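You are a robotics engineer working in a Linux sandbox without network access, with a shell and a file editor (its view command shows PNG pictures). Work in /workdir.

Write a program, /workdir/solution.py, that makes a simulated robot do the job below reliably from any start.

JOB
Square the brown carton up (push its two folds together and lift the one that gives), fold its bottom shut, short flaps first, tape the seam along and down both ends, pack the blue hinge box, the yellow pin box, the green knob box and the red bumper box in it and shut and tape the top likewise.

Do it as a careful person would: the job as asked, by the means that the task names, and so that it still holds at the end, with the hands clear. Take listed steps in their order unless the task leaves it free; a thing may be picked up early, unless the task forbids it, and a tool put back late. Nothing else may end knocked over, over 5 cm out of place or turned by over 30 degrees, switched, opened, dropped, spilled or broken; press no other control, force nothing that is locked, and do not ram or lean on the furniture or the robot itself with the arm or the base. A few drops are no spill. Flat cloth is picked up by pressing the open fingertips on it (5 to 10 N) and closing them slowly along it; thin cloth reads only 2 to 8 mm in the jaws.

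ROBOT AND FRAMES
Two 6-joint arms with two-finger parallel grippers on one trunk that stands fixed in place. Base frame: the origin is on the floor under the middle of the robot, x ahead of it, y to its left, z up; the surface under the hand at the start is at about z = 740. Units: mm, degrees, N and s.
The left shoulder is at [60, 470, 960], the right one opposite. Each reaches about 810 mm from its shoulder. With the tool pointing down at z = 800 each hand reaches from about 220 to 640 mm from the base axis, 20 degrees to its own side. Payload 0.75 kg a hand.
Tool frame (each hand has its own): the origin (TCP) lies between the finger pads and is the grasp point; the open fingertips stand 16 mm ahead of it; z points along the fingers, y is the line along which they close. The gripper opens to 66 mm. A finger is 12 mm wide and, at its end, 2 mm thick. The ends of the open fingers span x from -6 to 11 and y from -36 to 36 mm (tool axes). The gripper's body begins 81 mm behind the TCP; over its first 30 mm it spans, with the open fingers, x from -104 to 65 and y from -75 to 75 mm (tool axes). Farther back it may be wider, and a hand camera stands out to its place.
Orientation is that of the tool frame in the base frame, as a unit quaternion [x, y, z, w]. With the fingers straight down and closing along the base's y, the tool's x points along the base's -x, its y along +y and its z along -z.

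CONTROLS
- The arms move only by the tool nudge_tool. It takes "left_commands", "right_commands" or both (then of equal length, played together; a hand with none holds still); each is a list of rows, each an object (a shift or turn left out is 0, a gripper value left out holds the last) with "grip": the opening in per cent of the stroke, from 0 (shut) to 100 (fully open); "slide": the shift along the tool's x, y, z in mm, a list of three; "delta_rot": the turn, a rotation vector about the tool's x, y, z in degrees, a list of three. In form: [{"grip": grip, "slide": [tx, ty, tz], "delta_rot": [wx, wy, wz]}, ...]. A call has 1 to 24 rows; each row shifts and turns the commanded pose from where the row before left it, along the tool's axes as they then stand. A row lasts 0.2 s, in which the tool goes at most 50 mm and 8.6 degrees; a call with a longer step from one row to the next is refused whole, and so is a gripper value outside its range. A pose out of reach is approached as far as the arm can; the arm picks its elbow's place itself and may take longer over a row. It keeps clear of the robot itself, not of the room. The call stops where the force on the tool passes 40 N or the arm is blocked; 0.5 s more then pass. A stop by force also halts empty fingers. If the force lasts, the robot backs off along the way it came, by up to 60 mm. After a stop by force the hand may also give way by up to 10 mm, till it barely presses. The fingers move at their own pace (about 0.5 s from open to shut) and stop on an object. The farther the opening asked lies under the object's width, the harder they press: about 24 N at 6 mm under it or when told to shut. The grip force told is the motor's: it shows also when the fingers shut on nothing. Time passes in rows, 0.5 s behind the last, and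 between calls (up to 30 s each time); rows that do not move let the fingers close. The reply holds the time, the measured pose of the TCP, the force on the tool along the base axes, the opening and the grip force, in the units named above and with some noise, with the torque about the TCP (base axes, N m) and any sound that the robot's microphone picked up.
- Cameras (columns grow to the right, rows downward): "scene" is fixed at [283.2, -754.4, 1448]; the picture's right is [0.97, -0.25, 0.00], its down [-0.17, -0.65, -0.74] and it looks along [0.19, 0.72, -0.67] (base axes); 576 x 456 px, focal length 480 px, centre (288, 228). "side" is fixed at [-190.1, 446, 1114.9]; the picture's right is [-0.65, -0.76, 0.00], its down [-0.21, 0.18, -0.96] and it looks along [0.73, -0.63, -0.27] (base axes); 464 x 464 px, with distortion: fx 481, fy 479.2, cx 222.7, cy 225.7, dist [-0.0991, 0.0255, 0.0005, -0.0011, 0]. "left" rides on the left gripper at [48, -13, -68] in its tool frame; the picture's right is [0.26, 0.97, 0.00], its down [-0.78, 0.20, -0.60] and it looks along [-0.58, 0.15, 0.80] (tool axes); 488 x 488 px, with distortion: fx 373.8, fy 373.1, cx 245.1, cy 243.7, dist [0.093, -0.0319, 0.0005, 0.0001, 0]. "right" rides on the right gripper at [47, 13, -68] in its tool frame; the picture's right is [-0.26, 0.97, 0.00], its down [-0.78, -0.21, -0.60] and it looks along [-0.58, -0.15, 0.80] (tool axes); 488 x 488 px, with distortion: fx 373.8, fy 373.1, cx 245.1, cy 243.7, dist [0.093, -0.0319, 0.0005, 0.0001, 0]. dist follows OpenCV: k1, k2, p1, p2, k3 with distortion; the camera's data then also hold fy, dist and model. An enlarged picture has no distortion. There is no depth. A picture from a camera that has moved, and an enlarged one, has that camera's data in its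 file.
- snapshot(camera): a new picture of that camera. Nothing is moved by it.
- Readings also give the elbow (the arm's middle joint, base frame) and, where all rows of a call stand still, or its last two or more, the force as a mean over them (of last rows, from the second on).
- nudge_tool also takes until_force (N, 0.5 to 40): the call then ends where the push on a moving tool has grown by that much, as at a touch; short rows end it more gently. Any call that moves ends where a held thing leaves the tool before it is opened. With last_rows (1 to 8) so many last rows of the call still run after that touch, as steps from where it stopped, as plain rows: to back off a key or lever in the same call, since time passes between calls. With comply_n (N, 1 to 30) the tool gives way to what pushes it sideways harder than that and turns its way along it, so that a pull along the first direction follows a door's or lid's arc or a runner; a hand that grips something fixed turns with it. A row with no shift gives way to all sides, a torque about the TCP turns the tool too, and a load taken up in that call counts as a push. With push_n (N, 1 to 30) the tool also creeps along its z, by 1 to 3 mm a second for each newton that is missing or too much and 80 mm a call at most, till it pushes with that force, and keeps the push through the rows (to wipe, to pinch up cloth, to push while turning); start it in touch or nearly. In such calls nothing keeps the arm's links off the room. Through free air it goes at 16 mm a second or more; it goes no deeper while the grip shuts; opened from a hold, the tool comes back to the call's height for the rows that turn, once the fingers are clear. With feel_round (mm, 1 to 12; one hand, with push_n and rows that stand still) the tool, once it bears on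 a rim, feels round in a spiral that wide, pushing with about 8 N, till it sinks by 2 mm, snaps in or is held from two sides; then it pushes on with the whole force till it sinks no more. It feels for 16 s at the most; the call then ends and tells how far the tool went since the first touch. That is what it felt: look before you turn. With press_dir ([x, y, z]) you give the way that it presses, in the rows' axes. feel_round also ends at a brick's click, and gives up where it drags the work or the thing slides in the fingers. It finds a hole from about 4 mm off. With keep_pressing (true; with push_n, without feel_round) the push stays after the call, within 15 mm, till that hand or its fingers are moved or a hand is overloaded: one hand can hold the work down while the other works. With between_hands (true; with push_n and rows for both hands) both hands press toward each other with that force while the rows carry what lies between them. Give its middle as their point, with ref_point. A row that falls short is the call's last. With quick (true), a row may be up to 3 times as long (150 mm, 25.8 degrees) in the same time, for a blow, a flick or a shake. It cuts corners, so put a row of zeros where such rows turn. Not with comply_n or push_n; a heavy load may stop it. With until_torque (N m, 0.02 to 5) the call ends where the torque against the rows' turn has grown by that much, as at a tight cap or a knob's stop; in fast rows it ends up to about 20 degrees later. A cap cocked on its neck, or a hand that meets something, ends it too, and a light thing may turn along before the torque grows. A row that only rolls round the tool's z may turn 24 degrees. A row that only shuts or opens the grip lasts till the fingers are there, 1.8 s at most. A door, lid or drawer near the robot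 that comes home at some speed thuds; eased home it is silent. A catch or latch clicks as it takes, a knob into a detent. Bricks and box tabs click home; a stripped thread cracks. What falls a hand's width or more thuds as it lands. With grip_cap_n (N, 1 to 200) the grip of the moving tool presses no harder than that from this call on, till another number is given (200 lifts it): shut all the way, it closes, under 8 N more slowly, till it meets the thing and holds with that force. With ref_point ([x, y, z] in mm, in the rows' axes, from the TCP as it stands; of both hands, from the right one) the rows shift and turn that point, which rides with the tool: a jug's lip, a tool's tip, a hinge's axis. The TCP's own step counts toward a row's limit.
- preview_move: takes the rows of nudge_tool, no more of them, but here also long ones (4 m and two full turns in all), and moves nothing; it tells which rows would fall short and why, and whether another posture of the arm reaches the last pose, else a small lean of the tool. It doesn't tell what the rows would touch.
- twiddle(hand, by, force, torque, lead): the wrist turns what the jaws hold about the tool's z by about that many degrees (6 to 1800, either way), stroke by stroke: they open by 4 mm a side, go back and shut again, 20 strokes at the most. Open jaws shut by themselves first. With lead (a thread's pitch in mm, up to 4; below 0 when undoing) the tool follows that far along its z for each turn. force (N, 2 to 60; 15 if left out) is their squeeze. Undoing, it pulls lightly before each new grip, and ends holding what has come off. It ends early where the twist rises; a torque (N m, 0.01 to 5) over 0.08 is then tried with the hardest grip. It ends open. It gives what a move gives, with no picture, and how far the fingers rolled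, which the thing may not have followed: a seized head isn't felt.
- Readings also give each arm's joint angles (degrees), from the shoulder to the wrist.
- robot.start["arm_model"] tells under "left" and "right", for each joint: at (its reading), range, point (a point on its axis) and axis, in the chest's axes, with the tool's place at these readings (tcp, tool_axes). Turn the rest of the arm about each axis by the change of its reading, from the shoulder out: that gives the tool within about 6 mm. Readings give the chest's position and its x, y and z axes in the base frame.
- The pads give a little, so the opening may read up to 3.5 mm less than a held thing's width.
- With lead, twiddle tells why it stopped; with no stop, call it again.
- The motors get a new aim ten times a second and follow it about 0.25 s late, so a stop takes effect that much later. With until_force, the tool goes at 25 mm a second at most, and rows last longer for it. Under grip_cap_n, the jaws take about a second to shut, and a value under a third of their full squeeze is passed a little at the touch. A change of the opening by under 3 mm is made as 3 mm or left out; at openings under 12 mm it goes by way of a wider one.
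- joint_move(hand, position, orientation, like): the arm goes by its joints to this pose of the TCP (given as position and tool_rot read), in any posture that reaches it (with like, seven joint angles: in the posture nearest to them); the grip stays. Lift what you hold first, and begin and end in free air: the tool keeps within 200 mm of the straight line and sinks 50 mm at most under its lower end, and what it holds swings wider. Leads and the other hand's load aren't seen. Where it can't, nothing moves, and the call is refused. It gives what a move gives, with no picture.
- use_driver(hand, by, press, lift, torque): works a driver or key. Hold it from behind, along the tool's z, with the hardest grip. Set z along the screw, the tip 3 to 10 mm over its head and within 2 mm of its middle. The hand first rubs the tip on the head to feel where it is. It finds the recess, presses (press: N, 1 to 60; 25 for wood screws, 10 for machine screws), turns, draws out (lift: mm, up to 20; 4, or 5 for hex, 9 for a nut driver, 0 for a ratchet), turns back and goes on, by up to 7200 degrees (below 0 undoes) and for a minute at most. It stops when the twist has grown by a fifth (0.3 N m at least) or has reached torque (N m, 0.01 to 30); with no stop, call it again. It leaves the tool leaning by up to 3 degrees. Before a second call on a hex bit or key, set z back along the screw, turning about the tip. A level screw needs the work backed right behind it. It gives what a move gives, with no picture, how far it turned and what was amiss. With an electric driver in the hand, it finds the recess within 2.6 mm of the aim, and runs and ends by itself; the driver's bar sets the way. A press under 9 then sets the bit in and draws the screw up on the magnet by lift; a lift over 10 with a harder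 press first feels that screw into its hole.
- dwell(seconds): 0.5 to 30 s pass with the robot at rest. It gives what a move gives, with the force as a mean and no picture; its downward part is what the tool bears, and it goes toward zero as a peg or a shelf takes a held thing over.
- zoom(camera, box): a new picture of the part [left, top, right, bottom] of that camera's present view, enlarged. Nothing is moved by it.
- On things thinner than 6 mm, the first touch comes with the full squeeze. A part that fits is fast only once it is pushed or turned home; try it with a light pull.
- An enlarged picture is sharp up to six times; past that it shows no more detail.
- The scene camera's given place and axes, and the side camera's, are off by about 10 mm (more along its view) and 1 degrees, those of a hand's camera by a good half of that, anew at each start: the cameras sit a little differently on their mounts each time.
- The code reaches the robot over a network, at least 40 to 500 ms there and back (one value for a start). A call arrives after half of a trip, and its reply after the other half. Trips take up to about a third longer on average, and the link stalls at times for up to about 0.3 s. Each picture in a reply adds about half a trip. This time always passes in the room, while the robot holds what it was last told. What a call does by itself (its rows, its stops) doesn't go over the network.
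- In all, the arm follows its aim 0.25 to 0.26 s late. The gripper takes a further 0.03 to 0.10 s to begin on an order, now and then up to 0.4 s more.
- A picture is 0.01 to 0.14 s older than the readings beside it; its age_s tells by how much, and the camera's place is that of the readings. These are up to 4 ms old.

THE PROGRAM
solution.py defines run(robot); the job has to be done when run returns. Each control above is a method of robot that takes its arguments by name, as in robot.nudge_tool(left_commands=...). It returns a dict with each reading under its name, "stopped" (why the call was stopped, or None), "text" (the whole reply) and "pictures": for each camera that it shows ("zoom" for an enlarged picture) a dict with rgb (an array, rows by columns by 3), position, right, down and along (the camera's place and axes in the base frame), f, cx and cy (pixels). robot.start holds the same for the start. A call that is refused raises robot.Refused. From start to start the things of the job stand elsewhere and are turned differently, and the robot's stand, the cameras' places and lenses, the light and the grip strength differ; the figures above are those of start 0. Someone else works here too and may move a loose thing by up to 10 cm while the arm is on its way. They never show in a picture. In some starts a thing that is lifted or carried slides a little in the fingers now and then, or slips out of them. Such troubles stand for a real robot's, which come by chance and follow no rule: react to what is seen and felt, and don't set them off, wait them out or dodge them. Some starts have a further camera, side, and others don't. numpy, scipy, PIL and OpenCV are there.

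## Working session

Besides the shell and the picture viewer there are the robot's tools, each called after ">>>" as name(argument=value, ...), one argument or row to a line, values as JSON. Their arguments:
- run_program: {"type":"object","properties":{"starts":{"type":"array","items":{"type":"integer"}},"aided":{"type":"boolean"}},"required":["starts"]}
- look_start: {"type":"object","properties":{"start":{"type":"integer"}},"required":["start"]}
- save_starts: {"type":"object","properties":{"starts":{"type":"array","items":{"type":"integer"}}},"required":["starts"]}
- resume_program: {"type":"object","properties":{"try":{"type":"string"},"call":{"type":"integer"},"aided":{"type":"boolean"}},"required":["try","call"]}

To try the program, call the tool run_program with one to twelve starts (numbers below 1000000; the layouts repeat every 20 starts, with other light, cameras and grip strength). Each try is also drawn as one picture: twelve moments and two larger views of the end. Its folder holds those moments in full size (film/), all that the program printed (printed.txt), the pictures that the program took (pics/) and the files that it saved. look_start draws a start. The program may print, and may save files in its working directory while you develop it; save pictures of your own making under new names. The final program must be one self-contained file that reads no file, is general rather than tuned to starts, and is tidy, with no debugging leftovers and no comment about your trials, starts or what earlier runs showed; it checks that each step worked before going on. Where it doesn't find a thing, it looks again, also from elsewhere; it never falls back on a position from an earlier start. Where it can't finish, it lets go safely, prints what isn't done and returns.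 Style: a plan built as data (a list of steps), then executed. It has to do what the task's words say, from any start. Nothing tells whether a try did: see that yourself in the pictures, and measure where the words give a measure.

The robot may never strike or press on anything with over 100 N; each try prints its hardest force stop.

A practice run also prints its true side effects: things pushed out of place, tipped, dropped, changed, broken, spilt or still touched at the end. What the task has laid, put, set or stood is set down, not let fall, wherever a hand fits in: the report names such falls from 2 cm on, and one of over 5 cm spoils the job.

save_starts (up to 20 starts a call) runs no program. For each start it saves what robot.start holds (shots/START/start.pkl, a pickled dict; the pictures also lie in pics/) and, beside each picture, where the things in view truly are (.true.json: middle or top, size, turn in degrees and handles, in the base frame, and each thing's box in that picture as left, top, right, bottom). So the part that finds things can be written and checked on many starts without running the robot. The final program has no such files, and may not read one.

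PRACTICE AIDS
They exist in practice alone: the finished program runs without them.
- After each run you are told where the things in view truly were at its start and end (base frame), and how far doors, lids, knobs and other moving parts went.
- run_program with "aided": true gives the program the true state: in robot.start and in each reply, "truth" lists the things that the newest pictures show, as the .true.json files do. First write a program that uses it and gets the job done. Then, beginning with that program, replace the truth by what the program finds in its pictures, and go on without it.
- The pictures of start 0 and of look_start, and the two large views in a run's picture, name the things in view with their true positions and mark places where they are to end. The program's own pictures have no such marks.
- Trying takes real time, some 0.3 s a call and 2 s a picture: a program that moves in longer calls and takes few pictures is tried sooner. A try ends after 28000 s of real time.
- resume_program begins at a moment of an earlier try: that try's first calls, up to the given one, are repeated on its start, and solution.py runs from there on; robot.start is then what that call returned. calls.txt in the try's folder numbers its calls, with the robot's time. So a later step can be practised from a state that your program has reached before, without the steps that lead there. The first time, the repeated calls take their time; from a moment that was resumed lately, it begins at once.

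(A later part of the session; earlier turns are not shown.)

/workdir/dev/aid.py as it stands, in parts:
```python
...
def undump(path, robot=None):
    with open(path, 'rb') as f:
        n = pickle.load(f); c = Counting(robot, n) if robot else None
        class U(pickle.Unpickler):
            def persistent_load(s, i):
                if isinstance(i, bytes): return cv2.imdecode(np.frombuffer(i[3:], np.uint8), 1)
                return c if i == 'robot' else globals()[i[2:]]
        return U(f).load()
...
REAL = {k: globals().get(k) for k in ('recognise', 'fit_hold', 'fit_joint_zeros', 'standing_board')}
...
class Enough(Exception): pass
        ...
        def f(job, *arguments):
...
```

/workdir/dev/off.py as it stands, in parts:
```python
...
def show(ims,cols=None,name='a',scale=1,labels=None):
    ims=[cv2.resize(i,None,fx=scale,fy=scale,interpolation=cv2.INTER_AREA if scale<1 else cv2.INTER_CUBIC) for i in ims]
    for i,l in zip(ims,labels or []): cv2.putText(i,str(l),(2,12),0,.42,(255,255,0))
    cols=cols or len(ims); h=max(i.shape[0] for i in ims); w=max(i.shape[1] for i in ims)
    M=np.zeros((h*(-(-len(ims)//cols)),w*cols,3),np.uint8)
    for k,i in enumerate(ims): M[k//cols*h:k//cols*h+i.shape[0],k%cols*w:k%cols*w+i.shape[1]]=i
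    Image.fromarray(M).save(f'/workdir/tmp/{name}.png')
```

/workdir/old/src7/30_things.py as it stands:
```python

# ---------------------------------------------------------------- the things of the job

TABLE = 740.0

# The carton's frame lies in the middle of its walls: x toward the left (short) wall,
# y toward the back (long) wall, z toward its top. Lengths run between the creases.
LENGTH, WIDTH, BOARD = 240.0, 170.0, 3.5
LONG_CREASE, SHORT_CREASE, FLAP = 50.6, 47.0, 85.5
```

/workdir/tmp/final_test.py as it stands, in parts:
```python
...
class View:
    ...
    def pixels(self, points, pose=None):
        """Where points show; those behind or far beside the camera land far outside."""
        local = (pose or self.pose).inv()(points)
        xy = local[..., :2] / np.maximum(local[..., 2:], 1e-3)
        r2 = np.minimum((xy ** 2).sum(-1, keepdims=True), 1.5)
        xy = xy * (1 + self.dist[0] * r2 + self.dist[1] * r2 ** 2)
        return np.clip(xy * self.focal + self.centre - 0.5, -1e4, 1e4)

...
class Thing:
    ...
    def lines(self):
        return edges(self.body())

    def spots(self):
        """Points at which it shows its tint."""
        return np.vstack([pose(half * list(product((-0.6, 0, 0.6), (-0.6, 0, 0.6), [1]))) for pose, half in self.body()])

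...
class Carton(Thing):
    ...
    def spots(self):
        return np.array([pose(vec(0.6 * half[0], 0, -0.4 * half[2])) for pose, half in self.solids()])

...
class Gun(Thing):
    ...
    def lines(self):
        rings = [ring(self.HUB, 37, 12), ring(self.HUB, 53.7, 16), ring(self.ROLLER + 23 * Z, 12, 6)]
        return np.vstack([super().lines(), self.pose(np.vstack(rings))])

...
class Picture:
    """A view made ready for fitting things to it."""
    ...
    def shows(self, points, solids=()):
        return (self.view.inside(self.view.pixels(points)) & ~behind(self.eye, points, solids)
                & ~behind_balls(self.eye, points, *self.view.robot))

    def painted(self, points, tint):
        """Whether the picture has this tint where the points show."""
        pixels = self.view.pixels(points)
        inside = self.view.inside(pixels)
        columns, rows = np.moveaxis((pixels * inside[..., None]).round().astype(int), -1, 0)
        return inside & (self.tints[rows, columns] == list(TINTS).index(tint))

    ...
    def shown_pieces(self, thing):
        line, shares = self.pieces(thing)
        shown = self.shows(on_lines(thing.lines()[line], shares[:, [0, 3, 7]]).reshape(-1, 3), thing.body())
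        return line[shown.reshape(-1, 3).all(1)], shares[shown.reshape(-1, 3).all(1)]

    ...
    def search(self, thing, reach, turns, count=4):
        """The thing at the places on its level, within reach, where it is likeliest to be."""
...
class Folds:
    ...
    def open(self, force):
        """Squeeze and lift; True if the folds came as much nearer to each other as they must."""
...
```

```bash
cd /workdir; grep -n "== 1 " -A32 runs/093_start11/notes.txt | cut -c1-200 | head -48; grep -n "== 6 " -B4 -A30 runs/093_start11/notes.txt | cut -c1-220 | head -64
```

```text
12:== 1 square the carton up
13-#56 saw carton q0.14 at[517,211,746] 90 moved[122,-120] 1 err[81,474,1] 5.3 k88/88 u[0,0,0,0]/[0,0,0,0]
14-#59 saw carton q0.13 at[461,325,746] 90 moved[-55,114] 1 err[25,587,-1] 5.7 k88/88 u[0,0,0,0]/[0,0,0,0]
15-#62 saw carton q0.16 at[393,332,746] 90 moved[-68,7] -1
16-FAILED 1 square the carton up at #62: the carton is not to be seen as it should be
17-#62 let go
18-#62 failed Re[-5,0,2] f[1,0,-1] w66
19-#66 let go done | d[-594,-1,-45] r[0,5,0] k88 u[0,0,0,0]
20-#69 saw carton q0.17 at[313,312,746] 89 moved[-80,-20] -1 err[-123,575,1] 4.6 k88/88 u[0,0,0,0]/[0,0,0,0]
21-#72 saw carton q0.18 at[328,211,746] 90 moved[15,-101] 1 err[-115,381,-69] -9.6 k88/0 u[0,0,0,0]/[0,0,0,0]
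22-#79 saw carton q0.22 at[442,-260,746] 85 err[5,2,-1] -0.0 k88/88 u[0,0,0,0]/[0,0,0,0]
23-#82 saw carton q0.21 at[443,-263,746] 85 moved[1,-2] -0 err[6,0,-1] 0.0 k88/88 u[0,0,0,0]/[0,0,0,0]
24:== 1 square the carton up
25-#85 saw carton q0.21 at[443,-263,746] 85 moved[0,0] -0 err[6,0,-1] 0.0 k88/88 u[0,0,0,0]/[0,0,0,0]
26-#92 slid Le[4,2,3] f[-1,-2,-11] w0 Re[-1,-2,0] f[-2,2,-4] w0 | d[14,-1,58] r[0,-5,0] k88 u[0,0,0,0]
27-#98 saw carton q0.23 at[390,-243,746] 90 moved[9,2] -0 err[4,0,-1] -0.3 k88/88 u[0,0,0,0]/[0,0,0,0]
28-#103 touch firm Le[-3,-1,1] f[-1,3,-3] w0 Re[-2,-2,1] f[2,1,-12] w65 | d[0,-1,4] r[0,0,0] k88 u[0,0,0,0]
29-#104 touch light Le[-3,0,0] f[1,-1,-4] w0 Re[-2,-2,0] f[0,1,-7] w65 | d[0,-1,4] r[0,0,0] k88 u[0,0,0,0]
30-#111 opening: nearer 17.9 of 18.6 raised [-1. -1.] Le[2,6,-4] f[1,-11,-2] w0 Re[3,1,0] f[-1,7,0] w66 | d[-5,-48,0] r[0,0,0] k54 u[0,0,0,0]
31-#117 overbent Le[0,1,0] f[1,-2,-1] w0 Re[4,-3,0] f[2,3,-10] w66 | d[43,-57,-2] r[0,1,0] k-45 u[0,0,0,0]
32-#122 saw carton q0.18 at[397,-263,828] 89 moved[7,-5] -1 err[6,0,0] -0.0 k0/1 u[0,0,0,0]/[0,0,0,0]
33--- 02.ck call 123 106s peak30 [391,-263,829] yaw89 k1 u[0,0,0,0]
34-== 2 stand it bottom up
35-#131 tips clamped Le[2,0,4] f[-1,-5,-1] w65 Re[1,-2,2] f[-1,7,0] w66 | d[0,0,5] r[0,0,0] k-0 u[0,0,0,0] l[[124,-60,-6],[123,7,-6]] r[[-126,-58,-6],[-126,10,-6]] low0
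36-#133 tips 2 Le[0,0,-6] f[0,-5,0] w65 Re[0,-3,1] f[1,8,-1] w66 | d[18,-79,10] r[18,0,2] k2 u[0,0,0,0] l[[121,-62,-6],[124,6,-6]] r[[-128,-60,-6],[-126,8,-6]] low37
37-#134 tips 3 Le[-1,0,-6] f[2,-9,0] w65 Re[0,-3,0] f[0,8,0] w66 | d[47,-79,16] r[45,0,2] k2 u[0,0,0,0] l[[121,-64,-5],[124,3,-4]] r[[-129,-63,-5],[-126,5,-5]] low5
38-#136 tips 5 Le[-2,0,-3] f[0,-6,1] w66 Re[1,-3,1] f[0,8,1] w66 | d[93,-83,23] r[90,-1,2] k1 u[0,0,0,0] l[[122,-66,-1],[124,2,-1]] r[[-128,-65,-1],[-126,3,-1]] low33
39-#143 saw carton q0.18 at[347,-167,876] 90 moved[-38,3] -0 err[-30,2,0] -0.8 k-1/1 u[0,0,0,0]/[0,0,0,0]
40-#143 saw carton q0.00 at[397,-263,828] 89 moved[0,0] 0 err[20,-94,-48] -1.5 k0/1 u[0,0,0,0]/[0,0,0,0]
41-#146 saw carton q0.19 at[383,-169,876] 90 moved[36,-2] 0 err[6,0,0] -0.3 k0/1 u[0,0,0,0]/[0,0,0,0]
42-#149 saw carton q0.19 at[384,-170,876] 90 moved[1,-1] 0 err[7,-1,0] -0.1 k0/1 u[0,0,0,0]/[0,0,0,0]
43--- 03.ck call 150 77s peak21 [377,-169,876] yaw91 k1 u[0,0,0,0]
44-== 3 fold the bottom's short flaps
45-#158 overbent Le[1,1,2] f[1,0,-5] w0 Re[-1,-1,-3] f[-1,-3,4] w0 | d[1,9,0] r[0,0,0] k1 u[128,0,132,0]
46-#164 saw carton q0.27 at[381,-169,876] 90 moved[-3,1] -0 err[6,0,0] -0.2 k1/1 u[77,0,65,0]/[75,0,77,0]
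47--- 04.ck call 165 43s peak15 [375,-169,876] yaw91 k1 u[75,0,77,0]
48-== 4 bring the carton into place
49-#170 pinched Re[0,-1,-3] f[-2,-2,5] w3 | d[0,6,0] r[0,0,0] k1 u[75,0,77,0]
50-#177 saw carton q0.27 at[388,-190,876] 128 moved[3,-5] -1 err[6,0,0] -0.0 k2/2 u[77,0,78,0]/[75,0,77,0]
51--- 05.ck call 178 28s peak9 [382,-190,876] yaw128 k2 u[75,0,77,0]
52-== 5 hold the bottom's short flaps flat
53-#188 wedged twist -5 Re[-1,-1,-5] f[-2,-1,-7] w55 | d[3,7,0] r[0,0,0] k2 u[91,-1,93,-2]
54-#192 saw carton q0.21 at[387,-192,876] 127 moved[-2,-2] -1 err[8,2,0] -0.7 k2/2 u[90,0,90,0]/[94,-1,96,-2]
55--- 06.ck call 193 39s peak21 [379,-194,876] yaw128 k2 u[94,-1,96,-2]
56-== 6 fold the bottom's far flap
52-== 5 hold the bottom's short flaps flat
53-#188 wedged twist -5 Re[-1,-1,-5] f[-2,-1,-7] w55 | d[3,7,0] r[0,0,0] k2 u[91,-1,93,-2]
54-#192 saw carton q0.21 at[387,-192,876] 127 moved[-2,-2] -1 err[8,2,0] -0.7 k2/2 u[90,0,90,0]/[94,-1,96,-2]
55--- 06.ck call 193 39s peak21 [379,-194,876] yaw128 k2 u[94,-1,96,-2]
56:== 6 fold the bottom's far flap
57-#197 goal 12 felt 17 torque 460 tip [ 56.1 -67.5 121.5] Le[-6,-3,0] f[-4,-2,-5] w65 Re[-7,-5,-12] f[2,3,-1] w56 | d[4,11,2] r[-1,0,1] k2 u[97,-1,99,12]
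58-#198 goal 29 felt 25 torque 400 tip [ 55.2 -56.9 118.2] Le[1,1,5] f[-3,-5,-4] w65 Re[-7,-6,-13] f[2,3,0] w56 | d[4,12,2] r[-1,0,1] k2 u[97,-1,100,21]
59-#199 goal 37 felt 36 torque 429 tip [ 55.5 -44.7 110.5] Le[-3,-2,5] f[-5,-2,-7] w66 Re[-8,-6,-14] f[3,3,0] w56 | d[5,12,1] r[-1,0,1] k2 u[97,-1,100,34]
60-#200 goal 48 felt 43 torque 428 tip [ 54.  -44.3  97.6] Le[3,1,3] f[-6,-1,-8] w66 Re[-8,-5,-14] f[3,3,0] w56 | d[5,14,0] r[0,0,1] k2 u[97,-1,100,41]
61-#201 goal 55 felt 45 torque 475 tip [ 52.1 -45.4  94.3] Le[7,2,7] f[-8,1,-10] w66 Re[-8,-6,-14] f[3,3,0] w56 | d[5,14,0] r[0,0,1] k2 u[98,-1,100,42]
62-#202 goal 57 felt 46 torque 565 tip [ 52.9 -46.1  92.1] Le[7,4,6] f[-6,-4,-12] w65 Re[-9,-6,-15] f[3,4,0] w56 | d[5,14,0] r[0,0,1] k2 u[98,-1,100,43]
63-#203 goal 58 felt 46 torque 655 tip [ 52.2 -46.5  90.5] Le[9,4,5] f[-7,-4,-10] w65 Re[-9,-6,-15] f[3,3,0] w56 | d[5,14,0] r[0,0,1] k2 u[98,-1,100,44]
64-#204 goal 58 felt 47 torque 745 tip [ 52.9 -47.3  88.4] Le[9,5,4] f[-9,-3,-15] w65 Re[-9,-6,-15] f[3,3,1] w56 | d[5,14,0] r[0,0,1] k2 u[98,-1,100,44]
65-#205 goal 59 felt 48 torque 835 tip [ 52.  -47.6  87.7] Le[10,5,4] f[-6,-9,-18] w65 Re[-9,-6,-15] f[3,3,1] w56 | d[5,15,0] r[0,0,1] k2 u[98,-1,100,45]
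66-#206 goal 60 felt 48 torque 850 tip [ 52.2 -48.6  86.2] Le[11,6,3] f[-8,-6,-18] w65 Re[-9,-6,-15] f[4,4,1] w56 | d[5,15,0] r[0,0,1] k2 u[98,-1,100,45]
67-#207 goal 60 felt 48 torque 850 tip [ 52.2 -48.8  85.8] Le[11,6,3] f[-8,-7,-14] w65 Re[-10,-7,-15] f[3,4,1] w56 | d[5,15,0] r[0,0,1] k2 u[98,-1,100,45]
68-#208 goal 60 felt 49 torque 850 tip [ 51.3 -49.4  84.9] Le[12,6,2] f[-7,-7,-18] w65 Re[-10,-7,-15] f[3,4,2] w56 | d[5,15,0] r[0,0,1] k2 u[98,-1,100,45]
69-#209 goal 61 felt 49 torque 850 tip [ 51.5 -49.4  84.8] Le[12,6,3] f[-9,-4,-17] w65 Re[-10,-7,-15] f[3,3,2] w57 | d[5,15,0] r[0,0,1] k2 u[98,-1,101,45]
70-#210 goal 61 felt 49 torque 850 tip [ 51.3 -49.3  84.9] Le[12,6,3] f[-7,-9,-16] w65 Re[-10,-7,-15] f[3,3,2] w57 | d[5,15,0] r[0,0,1] k2 u[98,-1,101,45]
71-FAILED 6 fold the bottom's far flap at #210: the far flap does not fold
72-#210 let go
73-#210 failed Le[12,6,3] f[-7,-9,-16] w65 Re[-10,-7,-15] f[3,3,2] w57 | d[5,15,0] r[0,0,1] k2 u[98,-1,101,45]
74-#220 let go done | d[5,11,0] r[0,0,1] k2 u[79,-1,88,24]
75-#224 saw carton q0.24 at[381,-195,876] 128 moved[-6,-3] 1 err[6,0,0] -0.1 k2/2 u[81,0,89,24]/[79,-1,88,24]
76-== 4 bring the carton into place
77--- 05.ck call 225 3s peak4 [374,-194,876] yaw128 k2 u[79,-1,88,24]
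78-== 5 hold the bottom's short flaps flat
79-#236 wedged twist -4 Re[2,-2,0] f[1,1,-1] w63 | d[3,11,0] r[0,0,-3] k1 u[87,-1,96,24]
80-#239 saw carton q0.19 at[375,-197,876] 124 moved[-6,-3] -4 err[5,1,0] -0.5 k-0/1 u[90,0,90,23]/[88,-1,96,24]
81--- 06.ck call 240 32s peak10 [371,-199,876] yaw124 k1 u[88,-1,97,24]
82:== 6 fold the bottom's far flap
83-#244 goal 35 felt 34 torque 460 tip [ 54.6 -46.8 112.9] Le[-3,-2,5] f[-3,0,-4] w66 Re[1,-3,-1] f[2,2,-1] w63 | d[1,7,0] r[0,0,-1] k-0 u[88,-1,97,36]
84-#245 goal 46 felt 52 torque 457 tip [ 55.9 -30.   96.2] Le[-10,-6,-1] f[-3,-1,-7] w66 Re[1,-3,-1] f[3,3,-2] w63 | d[2,8,0] r[0,0,-1] k-0 u[88,-1,97,55]
85-#246 goal 64 felt 63 torque 397 tip [ 55.1 -29.6  80. ] Le[-4,-3,2] f[-2,-2,-6] w66 Re[0,-3,-2] f[3,3,-1] w63 | d[1,9,0] r[0,0,-1] k-0 u[89,-1,98,67]
86-#247 goal 75 felt 73 torque 393 tip [ 54.7 -29.1  68.5] Le[-2,-2,1] f[-1,-3,-10] w66 Re[0,-3,-3] f[2,2,1] w63 | d[1,9,0] r[0,0,-1] k-1 u[89,-1,98,78]
87-#248 goal 85 felt 84 torque 408 tip [ 55.8 -29.   56.7] Le[-3,-1,-1] f[-2,2,-7] w66 Re[0,-3,-4] f[-1,-1,6] w64 | d[1,10,0] r[0,0,-1] k-1 u[90,-1,99,90]
88-#255 saw carton q0.26 at[372,-202,876] 122 moved[-3,-4] -1 err[5,0,0] -0.2 k-1/-1 u[90,0,90,90]/[90,-1,90,90]
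89--- 07.ck call 256 39s peak18 [366,-202,876] yaw123 k-1 u[90,-1,90,90]
90-== 7 fold the bottom's near flap
91-#261 goal 15 felt 14 force 6.0 Le[-3,-1,3] f[-8,2,-15] w66 Re[-1,0,-3] f[3,3,1] w66 | d[1,6,0] r[0,0,-1] k-1 u[90,18,90,90]
92-#262 goal 29 felt 29 force 5.8 Le[-3,-1,3] f[-5,0,-15] w66 Re[-1,-1,-4] f[4,3,-1] w66 | d[1,6,0] r[0,0,-1] k-1 u[90,32,90,90]
93-#263 goal 44 felt 45 force 5.5 Le[-3,-1,3] f[-3,-2,-18] w66 Re[0,0,-2] f[2,2,-4] w66 | d[1,6,0] r[0,0,-1] k-1 u[90,47,90,90]
94-#264 goal 60 felt 61 force 5.1 Le[-5,-3,4] f[-2,0,-15] w66 Re[1,0,0] f[-1,0,-4] w66 | d[1,6,0] r[0,0,-1] k-1 u[90,63,90,90]
95-#265 goal 76 felt 75 force 5.0 Le[-6,-3,3] f[-1,0,-16] w66 Re[1,0,0] f[0,1,-6] w66 | d[1,6,0] r[0,0,-1] k-1 u[90,76,90,90]
96-#266 goal 90 felt 88 force 5.0 Le[-9,-5,3] f[-1,2,-14] w66 Re[3,1,0] f[-2,-1,-5] w65 | d[1,6,0] r[0,0,-1] k-1 u[90,89,90,90]
97-#268 left off Le[0,0,-5] f[-3,6,-1] w66 Re[1,0,-1] f[-3,-2,-12] w66 | d[2,7,0] r[0,0,-1] k-1 u[90,90,90,90]
98-#277 saw carton q0.31 at[369,-205,876] 122 moved[7,2] -1 err[6,-1,0] -0.0 k-1/-1 u[90,90,90,90]/[90,90,90,90]
99--- 08.ck call 278 67s peak23 [363,-204,876] yaw122 k-1 u[90,90,90,90]
100-== 8 hold the bottom shut
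101--- 09.ck call 279 1s peak21 [363,-204,876] yaw122 k-1 u[90,90,90,90]
102-== 9 take the tape gun
103-#282 saw tape q0.33 at[476,-553,769] 10 moved[0,0] 0
104-#291 glance tape True q0.24 moved[0,-1,3] 0 err[6,-4,3] 0.1
105-#292 at the thing Le[-3,-1,5] f[0,0,-23] w66 Re[2,-1,4] f[1,0,-2] w50 | d[4,5,0] r[0,0,0] k-1 u[90,90,90,90]
106-#295 hold[-39,-15,2] phi45 tw-0 roller[-453,-15,-155] Le[-3,-1,5] f[0,0,-23] w66 Re[2,-2,3] f[-1,0,0] w22 | d[4,5,0] r[0,0,0] k-1 u[90,90,90,90] | roller[-449,-20,-159] lean90
107-#298 hold[-39,-15,3] phi47 tw1 roller[-297,91,-163] Le[-3,-1,5] f[0,0,-23] w66 Re[0,-1,0] f[0,-1,4] w22 | d[4,5,0] r[0,0,0] k-1 u[90,90,90,90] | roller[-301,96,-167] lean-21
108-#301 hold[-39,-15,2] phi47 tw1 roller[-214,5,-61] Le[-4,-1,5] f[0,0,-23] w66 Re[2,-3,-1] f[-8,-1,10] w22 | d[4,5,0] r[0,0,0] k-1 u[90,90,90,90] | roller[-216,-3,-63] lean-0
109--- 10.ck call 302 67s peak22 [363,-204,876] yaw122 k-1 u[90,90,90,90]
110-== 10 tape the bottom's first end
111-   #305 heard rip
112-   #306 heard rip
```

```bash
cd /workdir && sed -n 1,11p runs/093_start11/notes.txt | cut -c1-150; for r in runs/093_start* runs/092_start{4,8,15}; do python3 - $r <<'E'
import re,sys
L=open(sys.argv[1]+'/notes.txt').read().splitlines()
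for i,l in enumerate(L):
    if 'wedged twist' in l:
        prev=[x for x in L[:i] if 'saw carton' in x][-1]
        u=re.search(r'u(\[.*\])/(\[.*\])',prev)
        w=re.search(r'twist (\S+) Re(\S+) f(\S+) w(\d+).*u(\[.*\])',l)
        g=[x for x in L[i:i+22] if ' goal ' in x and 'torque' in x]
        last=re.search(r'torque (\d+).* Re(\S+) .*u(\[.*\])',g[-1])
        print(sys.argv[1][5:].ljust(12),'seen',u[1],'true',u[2],'| tw',w[1],'Re',w[2],'f',w[3],'w',w[4],w[5],'| n',len(g),'tq',last[1],'Re',last[2],last[3])
E
done
```

```text
== 0 set the arms and find the things
   calibrated 3042 [-0.9 -0.1  0.   2.2 -2.1  0.6] [ 0.7  0.1 -0.4 -2.5 -1.  -0.1]
#42 lift -1.6 | d[-262,-1,-436] r[0,5,0] k88 u[0,0,0,0]
   board [565,-458,692] [883,42,1032]
#45 saw carton q0.16 at[395,331,746] 89 err[-41,594,-1] 4.4 k88/88 u[0,0,0,0]/[0,0,0,0]
#45 saw blue q0.18 at[402,181,749] 91 err[7,1,0] 1.1
#45 saw yellow q0.15 at[401,66,748] 90 err[6,1,-1] -0.3
#45 saw green q0.19 at[491,180,749] 91 err[6,0,0] 0.8
#45 saw red q0.12 at[491,65,748] 93 err[6,0,-1] 3.1
#52 saw tape q0.28 at[476,-554,769] 9 err[6,-4,0] -0.7
-- 01.ck call 53 107s peak17 [436,-262,747] yaw85 k88 u[0,0,0,0]
093_start1   seen [73,0,80,0] true [73,0,78,0] | tw -4 Re [1,-1,1] f [1,2,-5] w 57 [87,0,92,-1] | n 7 tq 407 Re [-2,-4,-3] [90,0,95,85]
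093_start1   seen [74,0,75,0] true [73,0,76,0] | tw -8 Re [0,-1,2] f [-1,1,0] w 54 [88,0,91,0] | n 7 tq 396 Re [-2,-2,3] [90,0,90,89]
093_start10  seen [78,0,79,0] true [76,-1,78,0] | tw -5 Re [1,0,1] f [-1,-1,-9] w 53 [87,-1,88,-2] | n 7 tq 383 Re [-4,-4,-10] [94,-1,96,90]
093_start10  seen [76,0,65,0] true [74,-1,74,0] | tw 7 Re [1,-2,0] f [-4,-2,12] w 58 [96,-1,96,0] | n 7 tq 407 Re [0,-2,2] [95,-1,94,89]
093_start11  seen [77,0,78,0] true [75,0,77,0] | tw -5 Re [-1,-1,-5] f [-2,-1,-7] w 55 [91,-1,93,-2] | n 14 tq 850 Re [-10,-7,-15] [98,-1,101,45]
093_start11  seen [81,0,89,24] true [79,-1,88,24] | tw -4 Re [2,-2,0] f [1,1,-1] w 63 [87,-1,96,24] | n 5 tq 408 Re [0,-3,-4] [90,-1,99,90]
093_start12  seen [77,0,79,0] true [76,0,78,0] | tw -4 Re [0,1,2] f [-1,0,1] w 57 [89,0,91,-1] | n 7 tq 384 Re [-2,0,-2] [92,0,94,90]
093_start12  seen [74,0,59,0] true [73,1,77,-1] | tw 7 Re [-1,-1,-1] f [3,3,0] w 60 [99,1,102,0] | n 8 tq 440 Re [1,0,3] [96,1,100,90]
093_start16  seen [76,0,81,0] true [75,0,78,0] | tw 6 Re [-1,-1,0] f [0,0,0] w 57 [90,0,93,0] | n 8 tq 450 Re [-3,-5,-3] [92,0,94,90]
093_start16  seen [74,0,72,0] true [73,1,76,0] | tw 2 Re [1,1,1] f [1,1,0] w 59 [93,1,95,0] | n 8 tq 445 Re [-2,-2,-1] [95,1,97,91]
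093_start3   seen [74,0,81,0] true [74,0,78,0] | tw -2 Re [2,0,0] f [-3,-2,5] w 58 [89,0,93,0] | n 7 tq 389 Re [0,-3,-3] [92,0,95,89]
093_start3   seen [74,0,76,0] true [73,0,77,0] | tw -6 Re [1,0,-2] f [-4,-1,4] w 57 [92,0,95,0] | n 7 tq 377 Re [-1,-2,-4] [93,0,97,90]
093_start5   seen [74,0,80,0] true [74,-1,78,0] | tw -6 Re [1,0,1] f [-4,-3,5] w 55 [88,-1,93,-1] | n 7 tq 392 Re [-2,-2,-3] [91,-1,95,89]
093_start5   seen [76,0,82,0] true [73,0,78,-1] | tw 6 Re [-2,-1,-2] f [1,1,5] w 50 [86,0,90,-1] | n 7 tq 435 Re [1,-1,1] [90,0,90,88]
093_start6   seen [75,0,79,0] true [74,0,78,0] | tw -5 Re [1,1,-1] f [-1,-1,1] w 56 [89,0,93,-1] | n 8 tq 444 Re [-2,-1,-3] [90,0,94,90]
093_start6   seen [75,0,70,0] true [73,1,76,-1] | tw 6 Re [0,-1,0] f [-1,-1,2] w 59 [93,1,95,-1] | n 7 tq 326 Re [-2,-3,-2] [94,1,96,90]
093_start7   seen [79,0,78,0] true [77,0,78,0] | tw -7 Re [1,0,1] f [-2,-2,-9] w 54 [89,-1,90,-1] | n 8 tq 450 Re [-6,-5,-12] [98,-1,99,90]
093_start7   seen [75,0,79,0] true [74,-1,77,-1] | tw 4 Re [0,0,-1] f [0,0,-3] w 52 [87,-1,91,-1] | n 8 tq 437 Re [-2,-2,-4] [90,-1,93,90]
093_start9   seen [78,0,79,0] true [76,0,78,0] | tw -3 Re [-2,0,-4] f [0,0,0] w 59 [93,0,96,-1] | n 7 tq 384 Re [-5,-3,-10] [97,0,100,88]
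093_start9   seen [74,0,77,0] true [74,-1,78,0] | tw -8 Re [-1,-1,-2] f [-4,-2,9] w 54 [90,-1,95,0] | n 7 tq 382 Re [-4,-3,-5] [92,-1,96,89]
092_start4   seen [76,0,78,0] true [75,0,78,0] | tw -6 Re [1,-1,-1] f [-2,-2,1] w 54 [89,-1,92,-1] | n 7 tq 400 Re [-2,-3,-5] [91,-1,94,90]
092_start4   seen [74,0,63,0] true [74,0,75,0] | tw 6 Re [-1,-1,2] f [-1,0,5] w 58 [96,0,97,0] | n 8 tq 454 Re [-1,0,4] [94,0,96,90]
092_start8   seen [75,0,79,0] true [74,0,78,0] | tw -4 Re [1,0,2] f [-4,-4,4] w 59 [89,0,93,0] | n 7 tq 386 Re [-2,-3,-3] [92,0,96,86]
092_start8   seen [75,0,65,0] true [74,1,77,0] | tw -7 Re [0,0,-2] f [-4,-2,8] w 61 [97,1,99,0] | n 7 tq 409 Re [-2,-2,-3] [98,1,100,84]
092_start15  seen [76,0,78,0] true [75,0,77,0] | tw -4 Re [1,1,1] f [-1,-1,-3] w 55 [88,-1,90,-1] | n 7 tq 407 Re [-2,-2,-3] [91,-1,93,87]
092_start15  seen [74,0,62,0] true [73,0,76,0] | tw -8 Re [-2,0,0] f [2,1,-2] w 60 [98,0,100,0] | n 8 tq 428 Re [-4,-2,-2] [99,0,101,90]
```

```bash
cd /workdir && cat src/35_fit.py; sed -n 1,214p src/30_things.py
```

```text
# ---------------------------------------------------------------- fitting shapes to pictures

CORNERS = np.array(list(product((-1, 1), repeat=3)))
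# Colours, as the logarithms of red to green and of green to blue.
TINTS = {"brown": (0.24, 0.42), "grey": (0.02, 0.0), "red": (0.68, 0.14), "yellow": (0.24, 1.1),
         "green": (-0.25, 0.27), "blue": (-0.25, -0.18)}
EDGES = [(i, j) for j in range(8) for i in range(j) if np.abs(CORNERS[i] - CORNERS[j]).sum() == 2]


def corners(solids):
    return np.vstack([pose(half * CORNERS) for pose, half in solids])


def edges(solids):
    return corners(solids).reshape(-1, 8, 3)[:, EDGES].reshape(-1, 2, 3)


def behind(eye, points, solids):
    """Which of the points a cuboid hides from the eye."""
    hidden = np.zeros(len(points), bool)
    for pose, half in solids:
        start, ways = pose.inv()(eye), (points - eye) @ pose.R + 1e-9
        a, b = (-half - start) / ways, (half - start) / ways
        enter, leave = np.minimum(a, b).max(1), np.maximum(a, b).min(1)
        hidden |= (enter < leave) & (leave > 0) & (enter < 1 - 1.5 / np.linalg.norm(ways, axis=1))
    return hidden


def behind_balls(eye, points, centres, radii):
    ways, length = unit(points - eye), np.linalg.norm(points - eye, axis=1, keepdims=True)
    along = np.clip(ways @ (centres - eye).T, 0, length)
    return (np.linalg.norm(eye + along[..., None] * ways[:, None] - centres, axis=-1) < radii).any(1)


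def strength(step):
    """From 0 to 1, how plainly a step of the three colour channels shows an edge."""
    size = np.linalg.norm(step, axis=-1)
    return size / (size + 0.07)


def on_lines(lines, shares):
    return lines[:, :1] + shares[..., None] * (lines[:, 1:] - lines[:, :1])


def normals_of(pixels):
    return unit(pixels[..., -1, :] - pixels[..., 0, :] + 1e-9)[..., ::-1] * (1, -1)


class Picture:
    """A view made ready for fitting things to it."""
    BEARINGS = 12   # of the edges that the coarse search tells apart

    def __init__(self, view):
        self.view, self.eye = view, view.pose.p
        red, green, blue = cv2.split(np.log(cv2.GaussianBlur(view.rgb.astype(np.float32), (0, 0), 0.8) + 14))
        self.colours = np.dstack([(red + green + blue) / 3, 2 * (red - green), green - blue])
        self.tints = np.argmin([np.hypot(red - green - a, green - blue - b) for a, b in TINTS.values()], axis=0)

    def shows(self, points, solids=()):
        return (self.view.inside(self.view.pixels(points)) & ~behind(self.eye, points, solids)
                & ~behind_balls(self.eye, points, *self.view.robot))

    def painted(self, points, tint):
        """Whether the picture has this tint where the points show."""
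        pixels = self.view.pixels(points)
        inside = self.view.inside(pixels)
        columns, rows = np.moveaxis((pixels * inside[..., None]).round().astype(int), -1, 0)
        return inside & (self.tints[rows, columns] == list(TINTS).index(tint))

    def redness(self, points):
        return sample(self.colours[..., 1], self.view.pixels(points))

    def pieces(self, thing, length=26):
        """A thing's lines, cut into pieces of so many pixels: the number of each one's line, and shares along it."""
        lines = thing.lines()
        ends = self.view.pixels(lines)
        counts = np.clip(np.round(np.linalg.norm(ends[:, 1] - ends[:, 0], axis=-1) / length + 0.2), 0, 20).astype(int)
        line = np.repeat(np.arange(len(lines)), counts)
        before = np.arange(len(line)) - np.searchsorted(line, line)
        return line, (before[:, None] + np.linspace(0.06, 0.94, 8)) / counts[line, None]

    def shown_pieces(self, thing):
        line, shares = self.pieces(thing)
        shown = self.shows(on_lines(thing.lines()[line], shares[:, [0, 3, 7]]).reshape(-1, 3), thing.body())
        return line[shown.reshape(-1, 3).all(1)], shares[shown.reshape(-1, 3).all(1)]

    def profiles(self, pixels, reach):
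        """For each piece, how much an edge stands out at each half pixel to its side."""
        offsets, normals = np.arange(-reach - 8, reach + 8.1, 0.5), normals_of(pixels)[:, None, None]
        sides = [cv2.remap(self.colours, np.float32(pixels[:, None] + (offsets[:, None, None] + side) * normals
                                                    ).reshape(len(pixels), -1, 2),
                           None, cv2.INTER_LINEAR, borderMode=cv2.BORDER_REPLICATE) for side in (1, -1)]
        plain = strength((sides[0] - sides[1]).reshape(len(pixels), len(offsets), -1, 3).mean(2))
        gain = gaussian_filter1d(plain, reach / 4, axis=1) - gaussian_filter1d(plain, 12 + reach, axis=1)
        return gain * (np.abs(offsets) <= reach)

    def quality(self, thing, reach=3):
        """How well a thing's lines lie on the picture's edges; about 0.2 where it truly is."""
        line, shares = self.shown_pieces(thing)
        if len(line) < 6:
            return 0.0
        gain = self.profiles(self.view.pixels(on_lines(thing.lines()[line], shares)), reach)
        spots = thing.spots()[self.shows(thing.spots())]
        paint = self.painted(spots, thing.tint).sum() / (len(spots) + 0.1)
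        return gain[:, gain.shape[1] // 2].sum() / (len(line) + 10) * min(1, paint / 0.35)

    def fit(self, first, reaches=(24, 12, 6, 3)):
        """The thing, moved a little so that its lines lie best on the picture's edges."""
        spread = first.spread()
        state, random = np.zeros(len(spread)), np.random.default_rng(0)
        for reach in reaches:
            line, shares = self.shown_pieces(first.moved(state))
            if len(line) < 6:
                break
            pixels, *others = [self.view.pixels(on_lines(first.moved(state + step).lines()[line], shares))
                               for step in [0, *np.diag(spread / 50)]]
            slopes = 50 * ((others - pixels).mean(2) * normals_of(pixels)).sum(-1)
            gain, mean = self.profiles(pixels, reach), np.zeros(len(spread))
            cover = np.linalg.inv(np.eye(len(spread)) + 4 * len(spread) * slopes @ slopes.T / len(line) / reach ** 2)
            for _ in range(9):
                tries = random.multivariate_normal(mean, cover, 900)
                at = np.clip(np.round(2 * tries @ slopes) + gain.shape[1] // 2, 0, gain.shape[1] - 1).astype(int)
                scores = gain[np.arange(len(line)), at].sum(1) - 0.12 * ((tries + state / spread) ** 2).sum(1)
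                best = tries[np.argsort(-scores)[:60]]
                mean, cover = best.mean(0), 0.2 * cover + np.cov(best.T)
            state = state + mean * spread
        return first.moved(state)

    @cached_property
    def edge_maps(self):
        """At half size, for each bearing: how much an edge that faces that way stands out near each pixel."""
        small, maps = cv2.resize(self.colours, None, fx=0.5, fy=0.5, interpolation=cv2.INTER_AREA), []
        x, y = np.meshgrid(np.arange(-7, 8), np.arange(-7, 8))
        for bearing in np.arange(self.BEARINGS) * 180 / self.BEARINGS:
            across, along = x * cos(bearing) + y * sin(bearing), y * cos(bearing) - x * sin(bearing)
            kernel = across * np.exp(-across ** 2 / 1.5 - along ** 2 / 25)
            plain = cv2.dilate(strength(cv2.filter2D(small, -1, 1.5 * kernel / np.abs(kernel).sum())), np.ones((3, 3)))
            maps.append(cv2.GaussianBlur(plain, (0, 0), 1.2) - cv2.GaussianBlur(plain, (0, 0), 8))
        return np.array(maps)

    def search(self, thing, reach, turns, count=4):
        """The thing at the places on its level, within reach, where it is likeliest to be."""
        steps, found = np.arange(-reach, reach + 1, 6), []
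        for angle in turns:
            shifts = np.array(list(product(steps, steps, [0])))
            turned = thing.moved(vec(0, 0, 0, 0, 0, angle))
            paint = self.painted(turned.spots() + shifts[:, None], thing.tint).mean(1)
            shifts, paint = shifts[paint > 0.3], np.minimum(paint[paint > 0.3], 0.6)
            if not len(shifts):
                continue
            middle = shifts.mean(0)
            there = turned.moved(np.r_[middle, 0, 0, 0])
            line, shares = self.pieces(there, 36)
            points = on_lines(there.lines()[line], shares[:, 3:5])
            points = points[~behind(self.eye, points[:, 0], there.body())]
            normals = normals_of(self.view.pixels(points))
            bearings = np.round(atan2(normals[:, 1], normals[:, 0]) * self.BEARINGS / 180).astype(int) % self.BEARINGS
            pixels = self.view.pixels(points[:, 0] - middle + shifts[:, None])
            inside = self.view.inside(pixels)
            columns, rows = np.moveaxis((pixels / 2 * inside[..., None]).astype(int), -1, 0)
            scores = (self.edge_maps[bearings, rows, columns] * inside).sum(1) / (inside.sum(1) + len(points) / 3 + 1)
            found += [(scores[i] * paint[i], np.r_[shifts[i], 0, 0, angle]) for i in np.argsort(-scores * paint)[:12]]
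        kept = []
        for _, six in sorted(found, key=lambda pair: -pair[0]):
            if len(kept) < count and all(norm(six - other) > 16 for other in kept):
                kept.append(six)
        return [thing.moved(six) for six in kept]

    def locate(self, thing, reach, turns):
        """The thing where it fits the picture best; where it was expected wins a close call."""
        fits = [self.bend(self.fit(thing))] + [self.fit(start) for start in self.search(thing, reach, turns)]
        best = max(fits, key=lambda fit: self.quality(fit) + 0.01 * (fit is fits[0]))
        return self.polish(best if best is fits[0] else self.bend(best))

    def bend(self, thing):
        """Try each of the thing's hinges through its whole range."""
        for hinge in thing.hinges():
            bent = self.fit(max(thing.bent(hinge), key=lambda other: self.quality(other, 6)), (8, 3))
            if self.quality(bent) > self.quality(thing) + 0.012:
                thing = bent
        return thing

    def polish(self, thing):
        """Edges that run close together can hold a fit, so it is also tried from a little to each side."""
        starts = [thing.moved(np.r_[shift, 0, 0, 0]) for shift in (0 * X, 4 * X, -4 * X, 4 * Y, -4 * Y)]
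        return max([thing] + [self.fit(start, (5, 3)) for start in starts], key=self.quality)


# ---------------------------------------------------------------- the things of the job

TABLE = 740.0
BOARD = TABLE + 9   # the top of the board that the boxes wait on


def cuboid(low, high):
    """A solid as (its middle, its half sizes), from two corners."""
    return Pose((vec(*low) + high) / 2), (vec(*high) - low) / 2


def ring(centre, radius, count):
    """The sides of a polygon that stands for a level circle."""
    points = np.array([centre + rz(a) @ X * radius * (1 + 3.3 / count ** 2) for a in np.linspace(0, 360, count + 1)])
    return np.stack([points[:-1], points[1:]], 1)


class Thing:
    """Something that is made of cuboids."""
    name = tint = None
    turns = range(0, 360, 8)   # in which it is sought when it is lost
    plain = 0.15               # how well it must fit a picture to count as seen

    def __init__(self, pose, *parts):
        self.pose, self.parts = pose, parts

    def solids(self):
        """The room that it takes."""
        return [(self.pose @ middle, half) for middle, half in self.parts]

    def body(self):
        """The cuboids that show in a picture."""
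        return self.solids()

    def lines(self):
        return edges(self.body())

    def spots(self):
        """Points at which it shows its tint."""
        return np.vstack([pose(half * list(product((-0.6, 0, 0.6), (-0.6, 0, 0.6), [1]))) for pose, half in self.body()])

    def spread(self):
        """By about how much a fit may change it, in the terms of `moved`."""
        return vec(10, 10, 2.5, 0.4, 0.4, 5)

    def hinges(self):
        return []

    def moved(self, change):
        """A copy, shifted and turned about its origin by so much along the base's axes."""
        thing = copy(self)
        thing.pose = Pose(self.pose.p + change[:3], turn(change[3:6]) @ self.pose.R)
        return thing


class Carton(Thing):
    """The carton's walls and flaps.

    Its frame lies in the middle of the walls: z toward the end that is worked on,
    x toward the left (short) wall, y toward the near (long) wall.
    """
    SIDES = LEFT, NEAR, RIGHT, FAR = range(4)
    SHORT = [LEFT, RIGHT]
    HALF_LENGTH, HALF_WIDTH, CARD = 120.0, 85.0, 3.5   # the first two to the walls' inner faces
    LONG_CREASE, SHORT_CREASE, FLAP = 50.6, 47.0, 85.5
    END = HALF_LENGTH + CARD            # outer face of a short wall
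    FLANK = HALF_WIDTH + CARD           # outer face of a long wall
    LID = LONG_CREASE + CARD / 2        # outer face of a shut end
    FLOOR = -SHORT_CREASE + CARD / 2    # inner face of the shut lower end
    RIM = LONG_CREASE + FLAP            # edge of an unfolded long flap
    FLAT = 88.0                         # the skew of the flat carton
    name, tint, turns, plain = "carton", "brown", range(-48, 49, 6), 0.125
    taped = False                       # its upper end

    def __init__(self, pose, skew=0.0, upper=(0, 0, 0, 0), lower=0.0):
        super().__init__(pose)
        self.skew = skew
        self.upper, self.lower = vec(*upper), lower   # how far the flaps are folded in; 90 where they are held flat

    def solids(self):
        short = (self.HALF_LENGTH * X, rz(-self.skew) @ X, self.HALF_WIDTH, self.SHORT_CREASE)
        long = (self.HALF_WIDTH * rz(-self.skew) @ Y, Y, self.HALF_LENGTH, self.LONG_CREASE)
        solids = []
        for (middle, out, half, crease), sign, upper in zip((short, long) * 2, (1, 1, -1, -1), self.upper):
            wall = self.pose @ Pose(sign * (middle + out * self.CARD / 2), axes(Z, y=sign * out))
            solids.append((wall, vec(half, self.CARD / 2, crease)))
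            for end, angle in ((wall, upper), (wall @ Pose(R=ry(180)), self.lower)):
                solids.append((end @ Pose(crease * Z, rx(angle)) @ Pose(self.FLAP / 2 * Z),
                               vec(half - 3, self.CARD / 2, self.FLAP / 2)))
        return solids

    def body(self):
        strip, half = cuboid((-self.HALF_LENGTH, -24, self.LID), (self.HALF_LENGTH, 24, self.LID + 2))
        return self.solids() + [(self.pose @ strip, half)] * self.taped

    def spots(self):
        return np.array([pose(vec(0.6 * half[0], 0, -0.4 * half[2])) for pose, half in self.solids()])

    @property
    def lying(self):
        return self.pose.R[2, 1] < -0.7

    def rest(self):
        """Take the small tilts out that a fit leaves, and set it on the table."""
        self.skew = self.FLAT if self.skew > 84 else self.skew
        height = self.CARD + self.HALF_WIDTH * cos(self.skew) if self.lying else self.LID if self.lower else self.RIM
        self.pose = placed(*self.pose.p[:2], TABLE + height, self.pose.yaw, -90 * self.lying)

    def spring_back(self):
        """The hands have let go of the upper flaps."""
        if not self.taped:
            self.upper = np.minimum(self.upper, np.where(np.isin(self.SIDES, self.SHORT), 80, 0.6 * self.upper))

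    def hinges(self):
        """Those that are free to spring, by their places in a change; folded flaps keep it square."""
        if not self.upper.any():
            return [] if self.lower else [6]
        return [7 + side for side in self.SIDES if self.upper[side] % 90]

    def bent(self, hinge):
        now = np.r_[self.skew, self.upper][hinge - 6]
        angles = range(-30, 90, 2) if hinge == 6 else np.clip(now + np.arange(-30, 31, 3), 2, 88)
        return [self.moved((angle - now) * (np.arange(11) == hinge)) for angle in angles]

    def spread(self):
        return np.r_[super().spread(), 0.6 if self.skew > 80 else 2, 4, 4, 4, 4]

    def moved(self, change):
        """The change may go on with that of the skew and those of the upper flaps."""
        carton = super().moved(change)
        if len(change) > 6:
            carton.skew = self.skew + change[6]
            carton.upper = np.where(self.upper % 90, np.clip(self.upper + change[7:], 1, 89), self.upper)
            if self.lying:   # the wall that it lies on stays where it is
                carton.pose = carton.pose @ Pose(self.HALF_WIDTH * (rz(-self.skew) - rz(-carton.skew)) @ Y)
        return carton


class Gun(Thing):
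    """The tape gun; in its frame x runs along the handle to the head and z is up as it lies."""
    HEIGHT = 29.0
    ROLLER, ROLLER_RADIUS = vec(141.5, -48.5, 0), 12.0
    HUB = vec(37.5, 12, 22)   # the middle of the roll's upper face
    name, tint, breadth = "tape gun", "red", 22.0
    WEIGHT, BALANCE = 3.5, vec(30, 0, 0)
    BALLS = np.array([(36, 13.5, 0, 62), (143.5, -46.5, 0, 30), (95, -25, 0, 40),
                      (-100, -15, 0, 25), (-140, -15, 0, 25)])
    GRASP = Pose((-42, -15, 0), axes(vec(1, 0, -1), x=Z))   # the tool's pose on the handle

    def __init__(self, pose):
        super().__init__(pose, cuboid((-153, -27, -29), (-18, -2, 15)), cuboid((-18, -63, -29), (155, 68, 29)))

    def rest(self):
        self.pose = placed(*self.pose.p[:2], TABLE + self.HEIGHT, self.pose.yaw)

    def body(self):
        middle, half = cuboid((-151, -25.5, -14), (-22.5, -4.5, 13))
        return [(self.pose @ middle, half)]

    def lines(self):
        rings = [ring(self.HUB, 37, 12), ring(self.HUB, 53.7, 16), ring(self.ROLLER + 23 * Z, 12, 6)]
        return np.vstack([super().lines(), self.pose(np.vstack(rings))])

    def spots(self):
        return self.pose([*ring(self.HUB, 24, 4)[:, 0], *[(x, -15, 5) for x in (-135, -100, -70, -40)]])


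class Handle(Thing):
    """What the hand's camera sees of the gun that it holds; the frame has the gun's axes and lies at the grasp."""
    tint = "red"
    SIDES = [[(-99.6, -25.6, 6.5), (-27.3, -25.6, 6.5)], [(-27.3, -4.3, 8.5), (-99.6, -4.3, 8.5)]]
    END = [[(-24.1, -24.7, 8.1), (-20.9, -20.9, 9.9)], [(-21.3, -19, 9.9), (-21.3, -10.7, 9.9)],
           [(-21.2, -8.9, 10.3), (-24.3, -5.4, 9.6)]]   # short but telling, so it counts three times
    OUTLINE = np.vstack([ring(Gun.HUB, 37.5, 48)[20:31], ring(Gun.HUB - 2 * Z, 37.5, 48)[20:31],
                         ring(Gun.HUB - 1.9 * Z, 53.35, 48)[20:32],
                         ring(Gun.HUB - 49.3 * Z, 53.35, 48)[[21, 22, 23, 29, 30, 31]],
                         SIDES, END, END, END]) - Gun.GRASP.p

    def lines(self):
        return self.pose(self.OUTLINE)

    def spots(self):
        return self.pose([(x, 0, 10) for x in (-20, -10, 0, 10)])

    def spread(self):
        return vec(4, 1, 3, 2, 2, 2)


class Box(Thing):
    """One of the boxes to pack; its frame lies in the middle of its underside, x along its length."""
    turns, plain = range(0, 180, 10), 0.12

    def __init__(self, name, size, seat):
        self.name, self.size, self.tint = name, vec(*size), name.split()[0]
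        self.breadth = size[1]
        self.seat = seat   # its place on the carton's floor
        super().__init__(Pose(BOARD * Z), (Pose(size[2] / 2 * Z), self.size / 2))

    def spread(self):
        return vec(8, 8, 4, 0.4, 0.4, 6)

    def rest(self):
        self.pose = placed(*self.pose.p[:2], np.clip(self.pose.p[2], TABLE, BOARD), self.pose.yaw)


BOXES = [("blue hinge box", (95, 50, 40), (30, -36)),
         ("yellow pin box", (70, 45, 30), (-62, 34)),
         ("green knob box", (80, 45, 40), (28, 35)),
         ("red bumper box", (70, 45, 25), (-62, -33))]

FURNITURE = {"table": Thing(Pose(), cuboid((255, -900, 0), (1100, 400, TABLE))),
             "stand": Thing(Pose(), cuboid((-400, -330, 0), (185, 330, 840)))}
```

```bash
cd /workdir && cat dev/pv.py | head -30; cat > tmp/q.py <<'E'
exec(open('/workdir/dev/pv.py').read())
ims=[]
for f in ['see_045_carton','see_069_carton','see_079_carton']:
    d=undump(f'runs/093_start11/{f}.pk'); v=d['view']; p=Picture(v); th=d['thing']
    q=REAL['recognise'](p,th,d['around'])
    im=v.rgb.copy()
    for a,b in v.pixels(th.lines()): cv2.line(im,tuple(a.astype(int).tolist()),tuple(b.astype(int).tolist()),(0,255,255),1)
    sp=th.spots(); print(q,len(p.shown_pieces(th)[0]),p.shows(sp).sum(),p.painted(sp[p.shows(sp)],'brown').sum())
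    ims.append(im)
show(ims,scale=0.8)
E
python3 tmp/q.py
```

```text
exec(open('/workdir/dev/off.py').read())
def draw_solids(v,solids,im=None,col=(0,255,0),s=2,hide=None):
    im=cv2.resize(v.rgb,None,fx=s,fy=s,interpolation=cv2.INTER_CUBIC) if im is None else im
    P=[]
    for pose,half in solids:
        for ax in range(3):
            for a,b in product((-1,1),repeat=2):
                e=np.roll([0,a,b],ax)*half; d=np.eye(3)[ax]*half[ax]
                P.append(pose(np.linspace(e-d,e+d,2+int(half[ax]/2.5))))
    P=np.vstack(P); P=P[~behind(v.pose.p,P,solids if hide is None else hide)]
    for u in (v.pixels(P)+.5)*s-.5:
        if 0<=u[0]<im.shape[1]-1 and 0<=u[1]<im.shape[0]-1: im[int(round(u[1])),int(round(u[0]))]=col
    return im
def load(f):
    r=undump(f); v=r['view']; rig=r['job'].rig; h=v.camera
    if getattr(v,'robot',None) is None: v.robot=[np.concatenate([o[:8],t]) for o,t in zip(rig.balls(h),rig.balls(OTHER[h]))]
    return r,v,r['job'],short_names(r['truth'])
def draw(v,thing,im=None,col=(0,255,0),s=1):
    im=cv2.resize(v.rgb,None,fx=s,fy=s,interpolation=cv2.INTER_CUBIC) if im is None else im
    line,sh=Picture(v).shown_pieces(thing)
    for u in ((v.pixels(on_lines(thing.lines()[line],sh[:,[1,6]]))+.5)*s-.5): cv2.line(im,*[tuple((p*16).astype(int).tolist()) for p in u],col,1,cv2.LINE_AA,4)
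    return im
0.15721194 79 9 8
0.16863917 114 10 9
0.22228447 122 10 10
```

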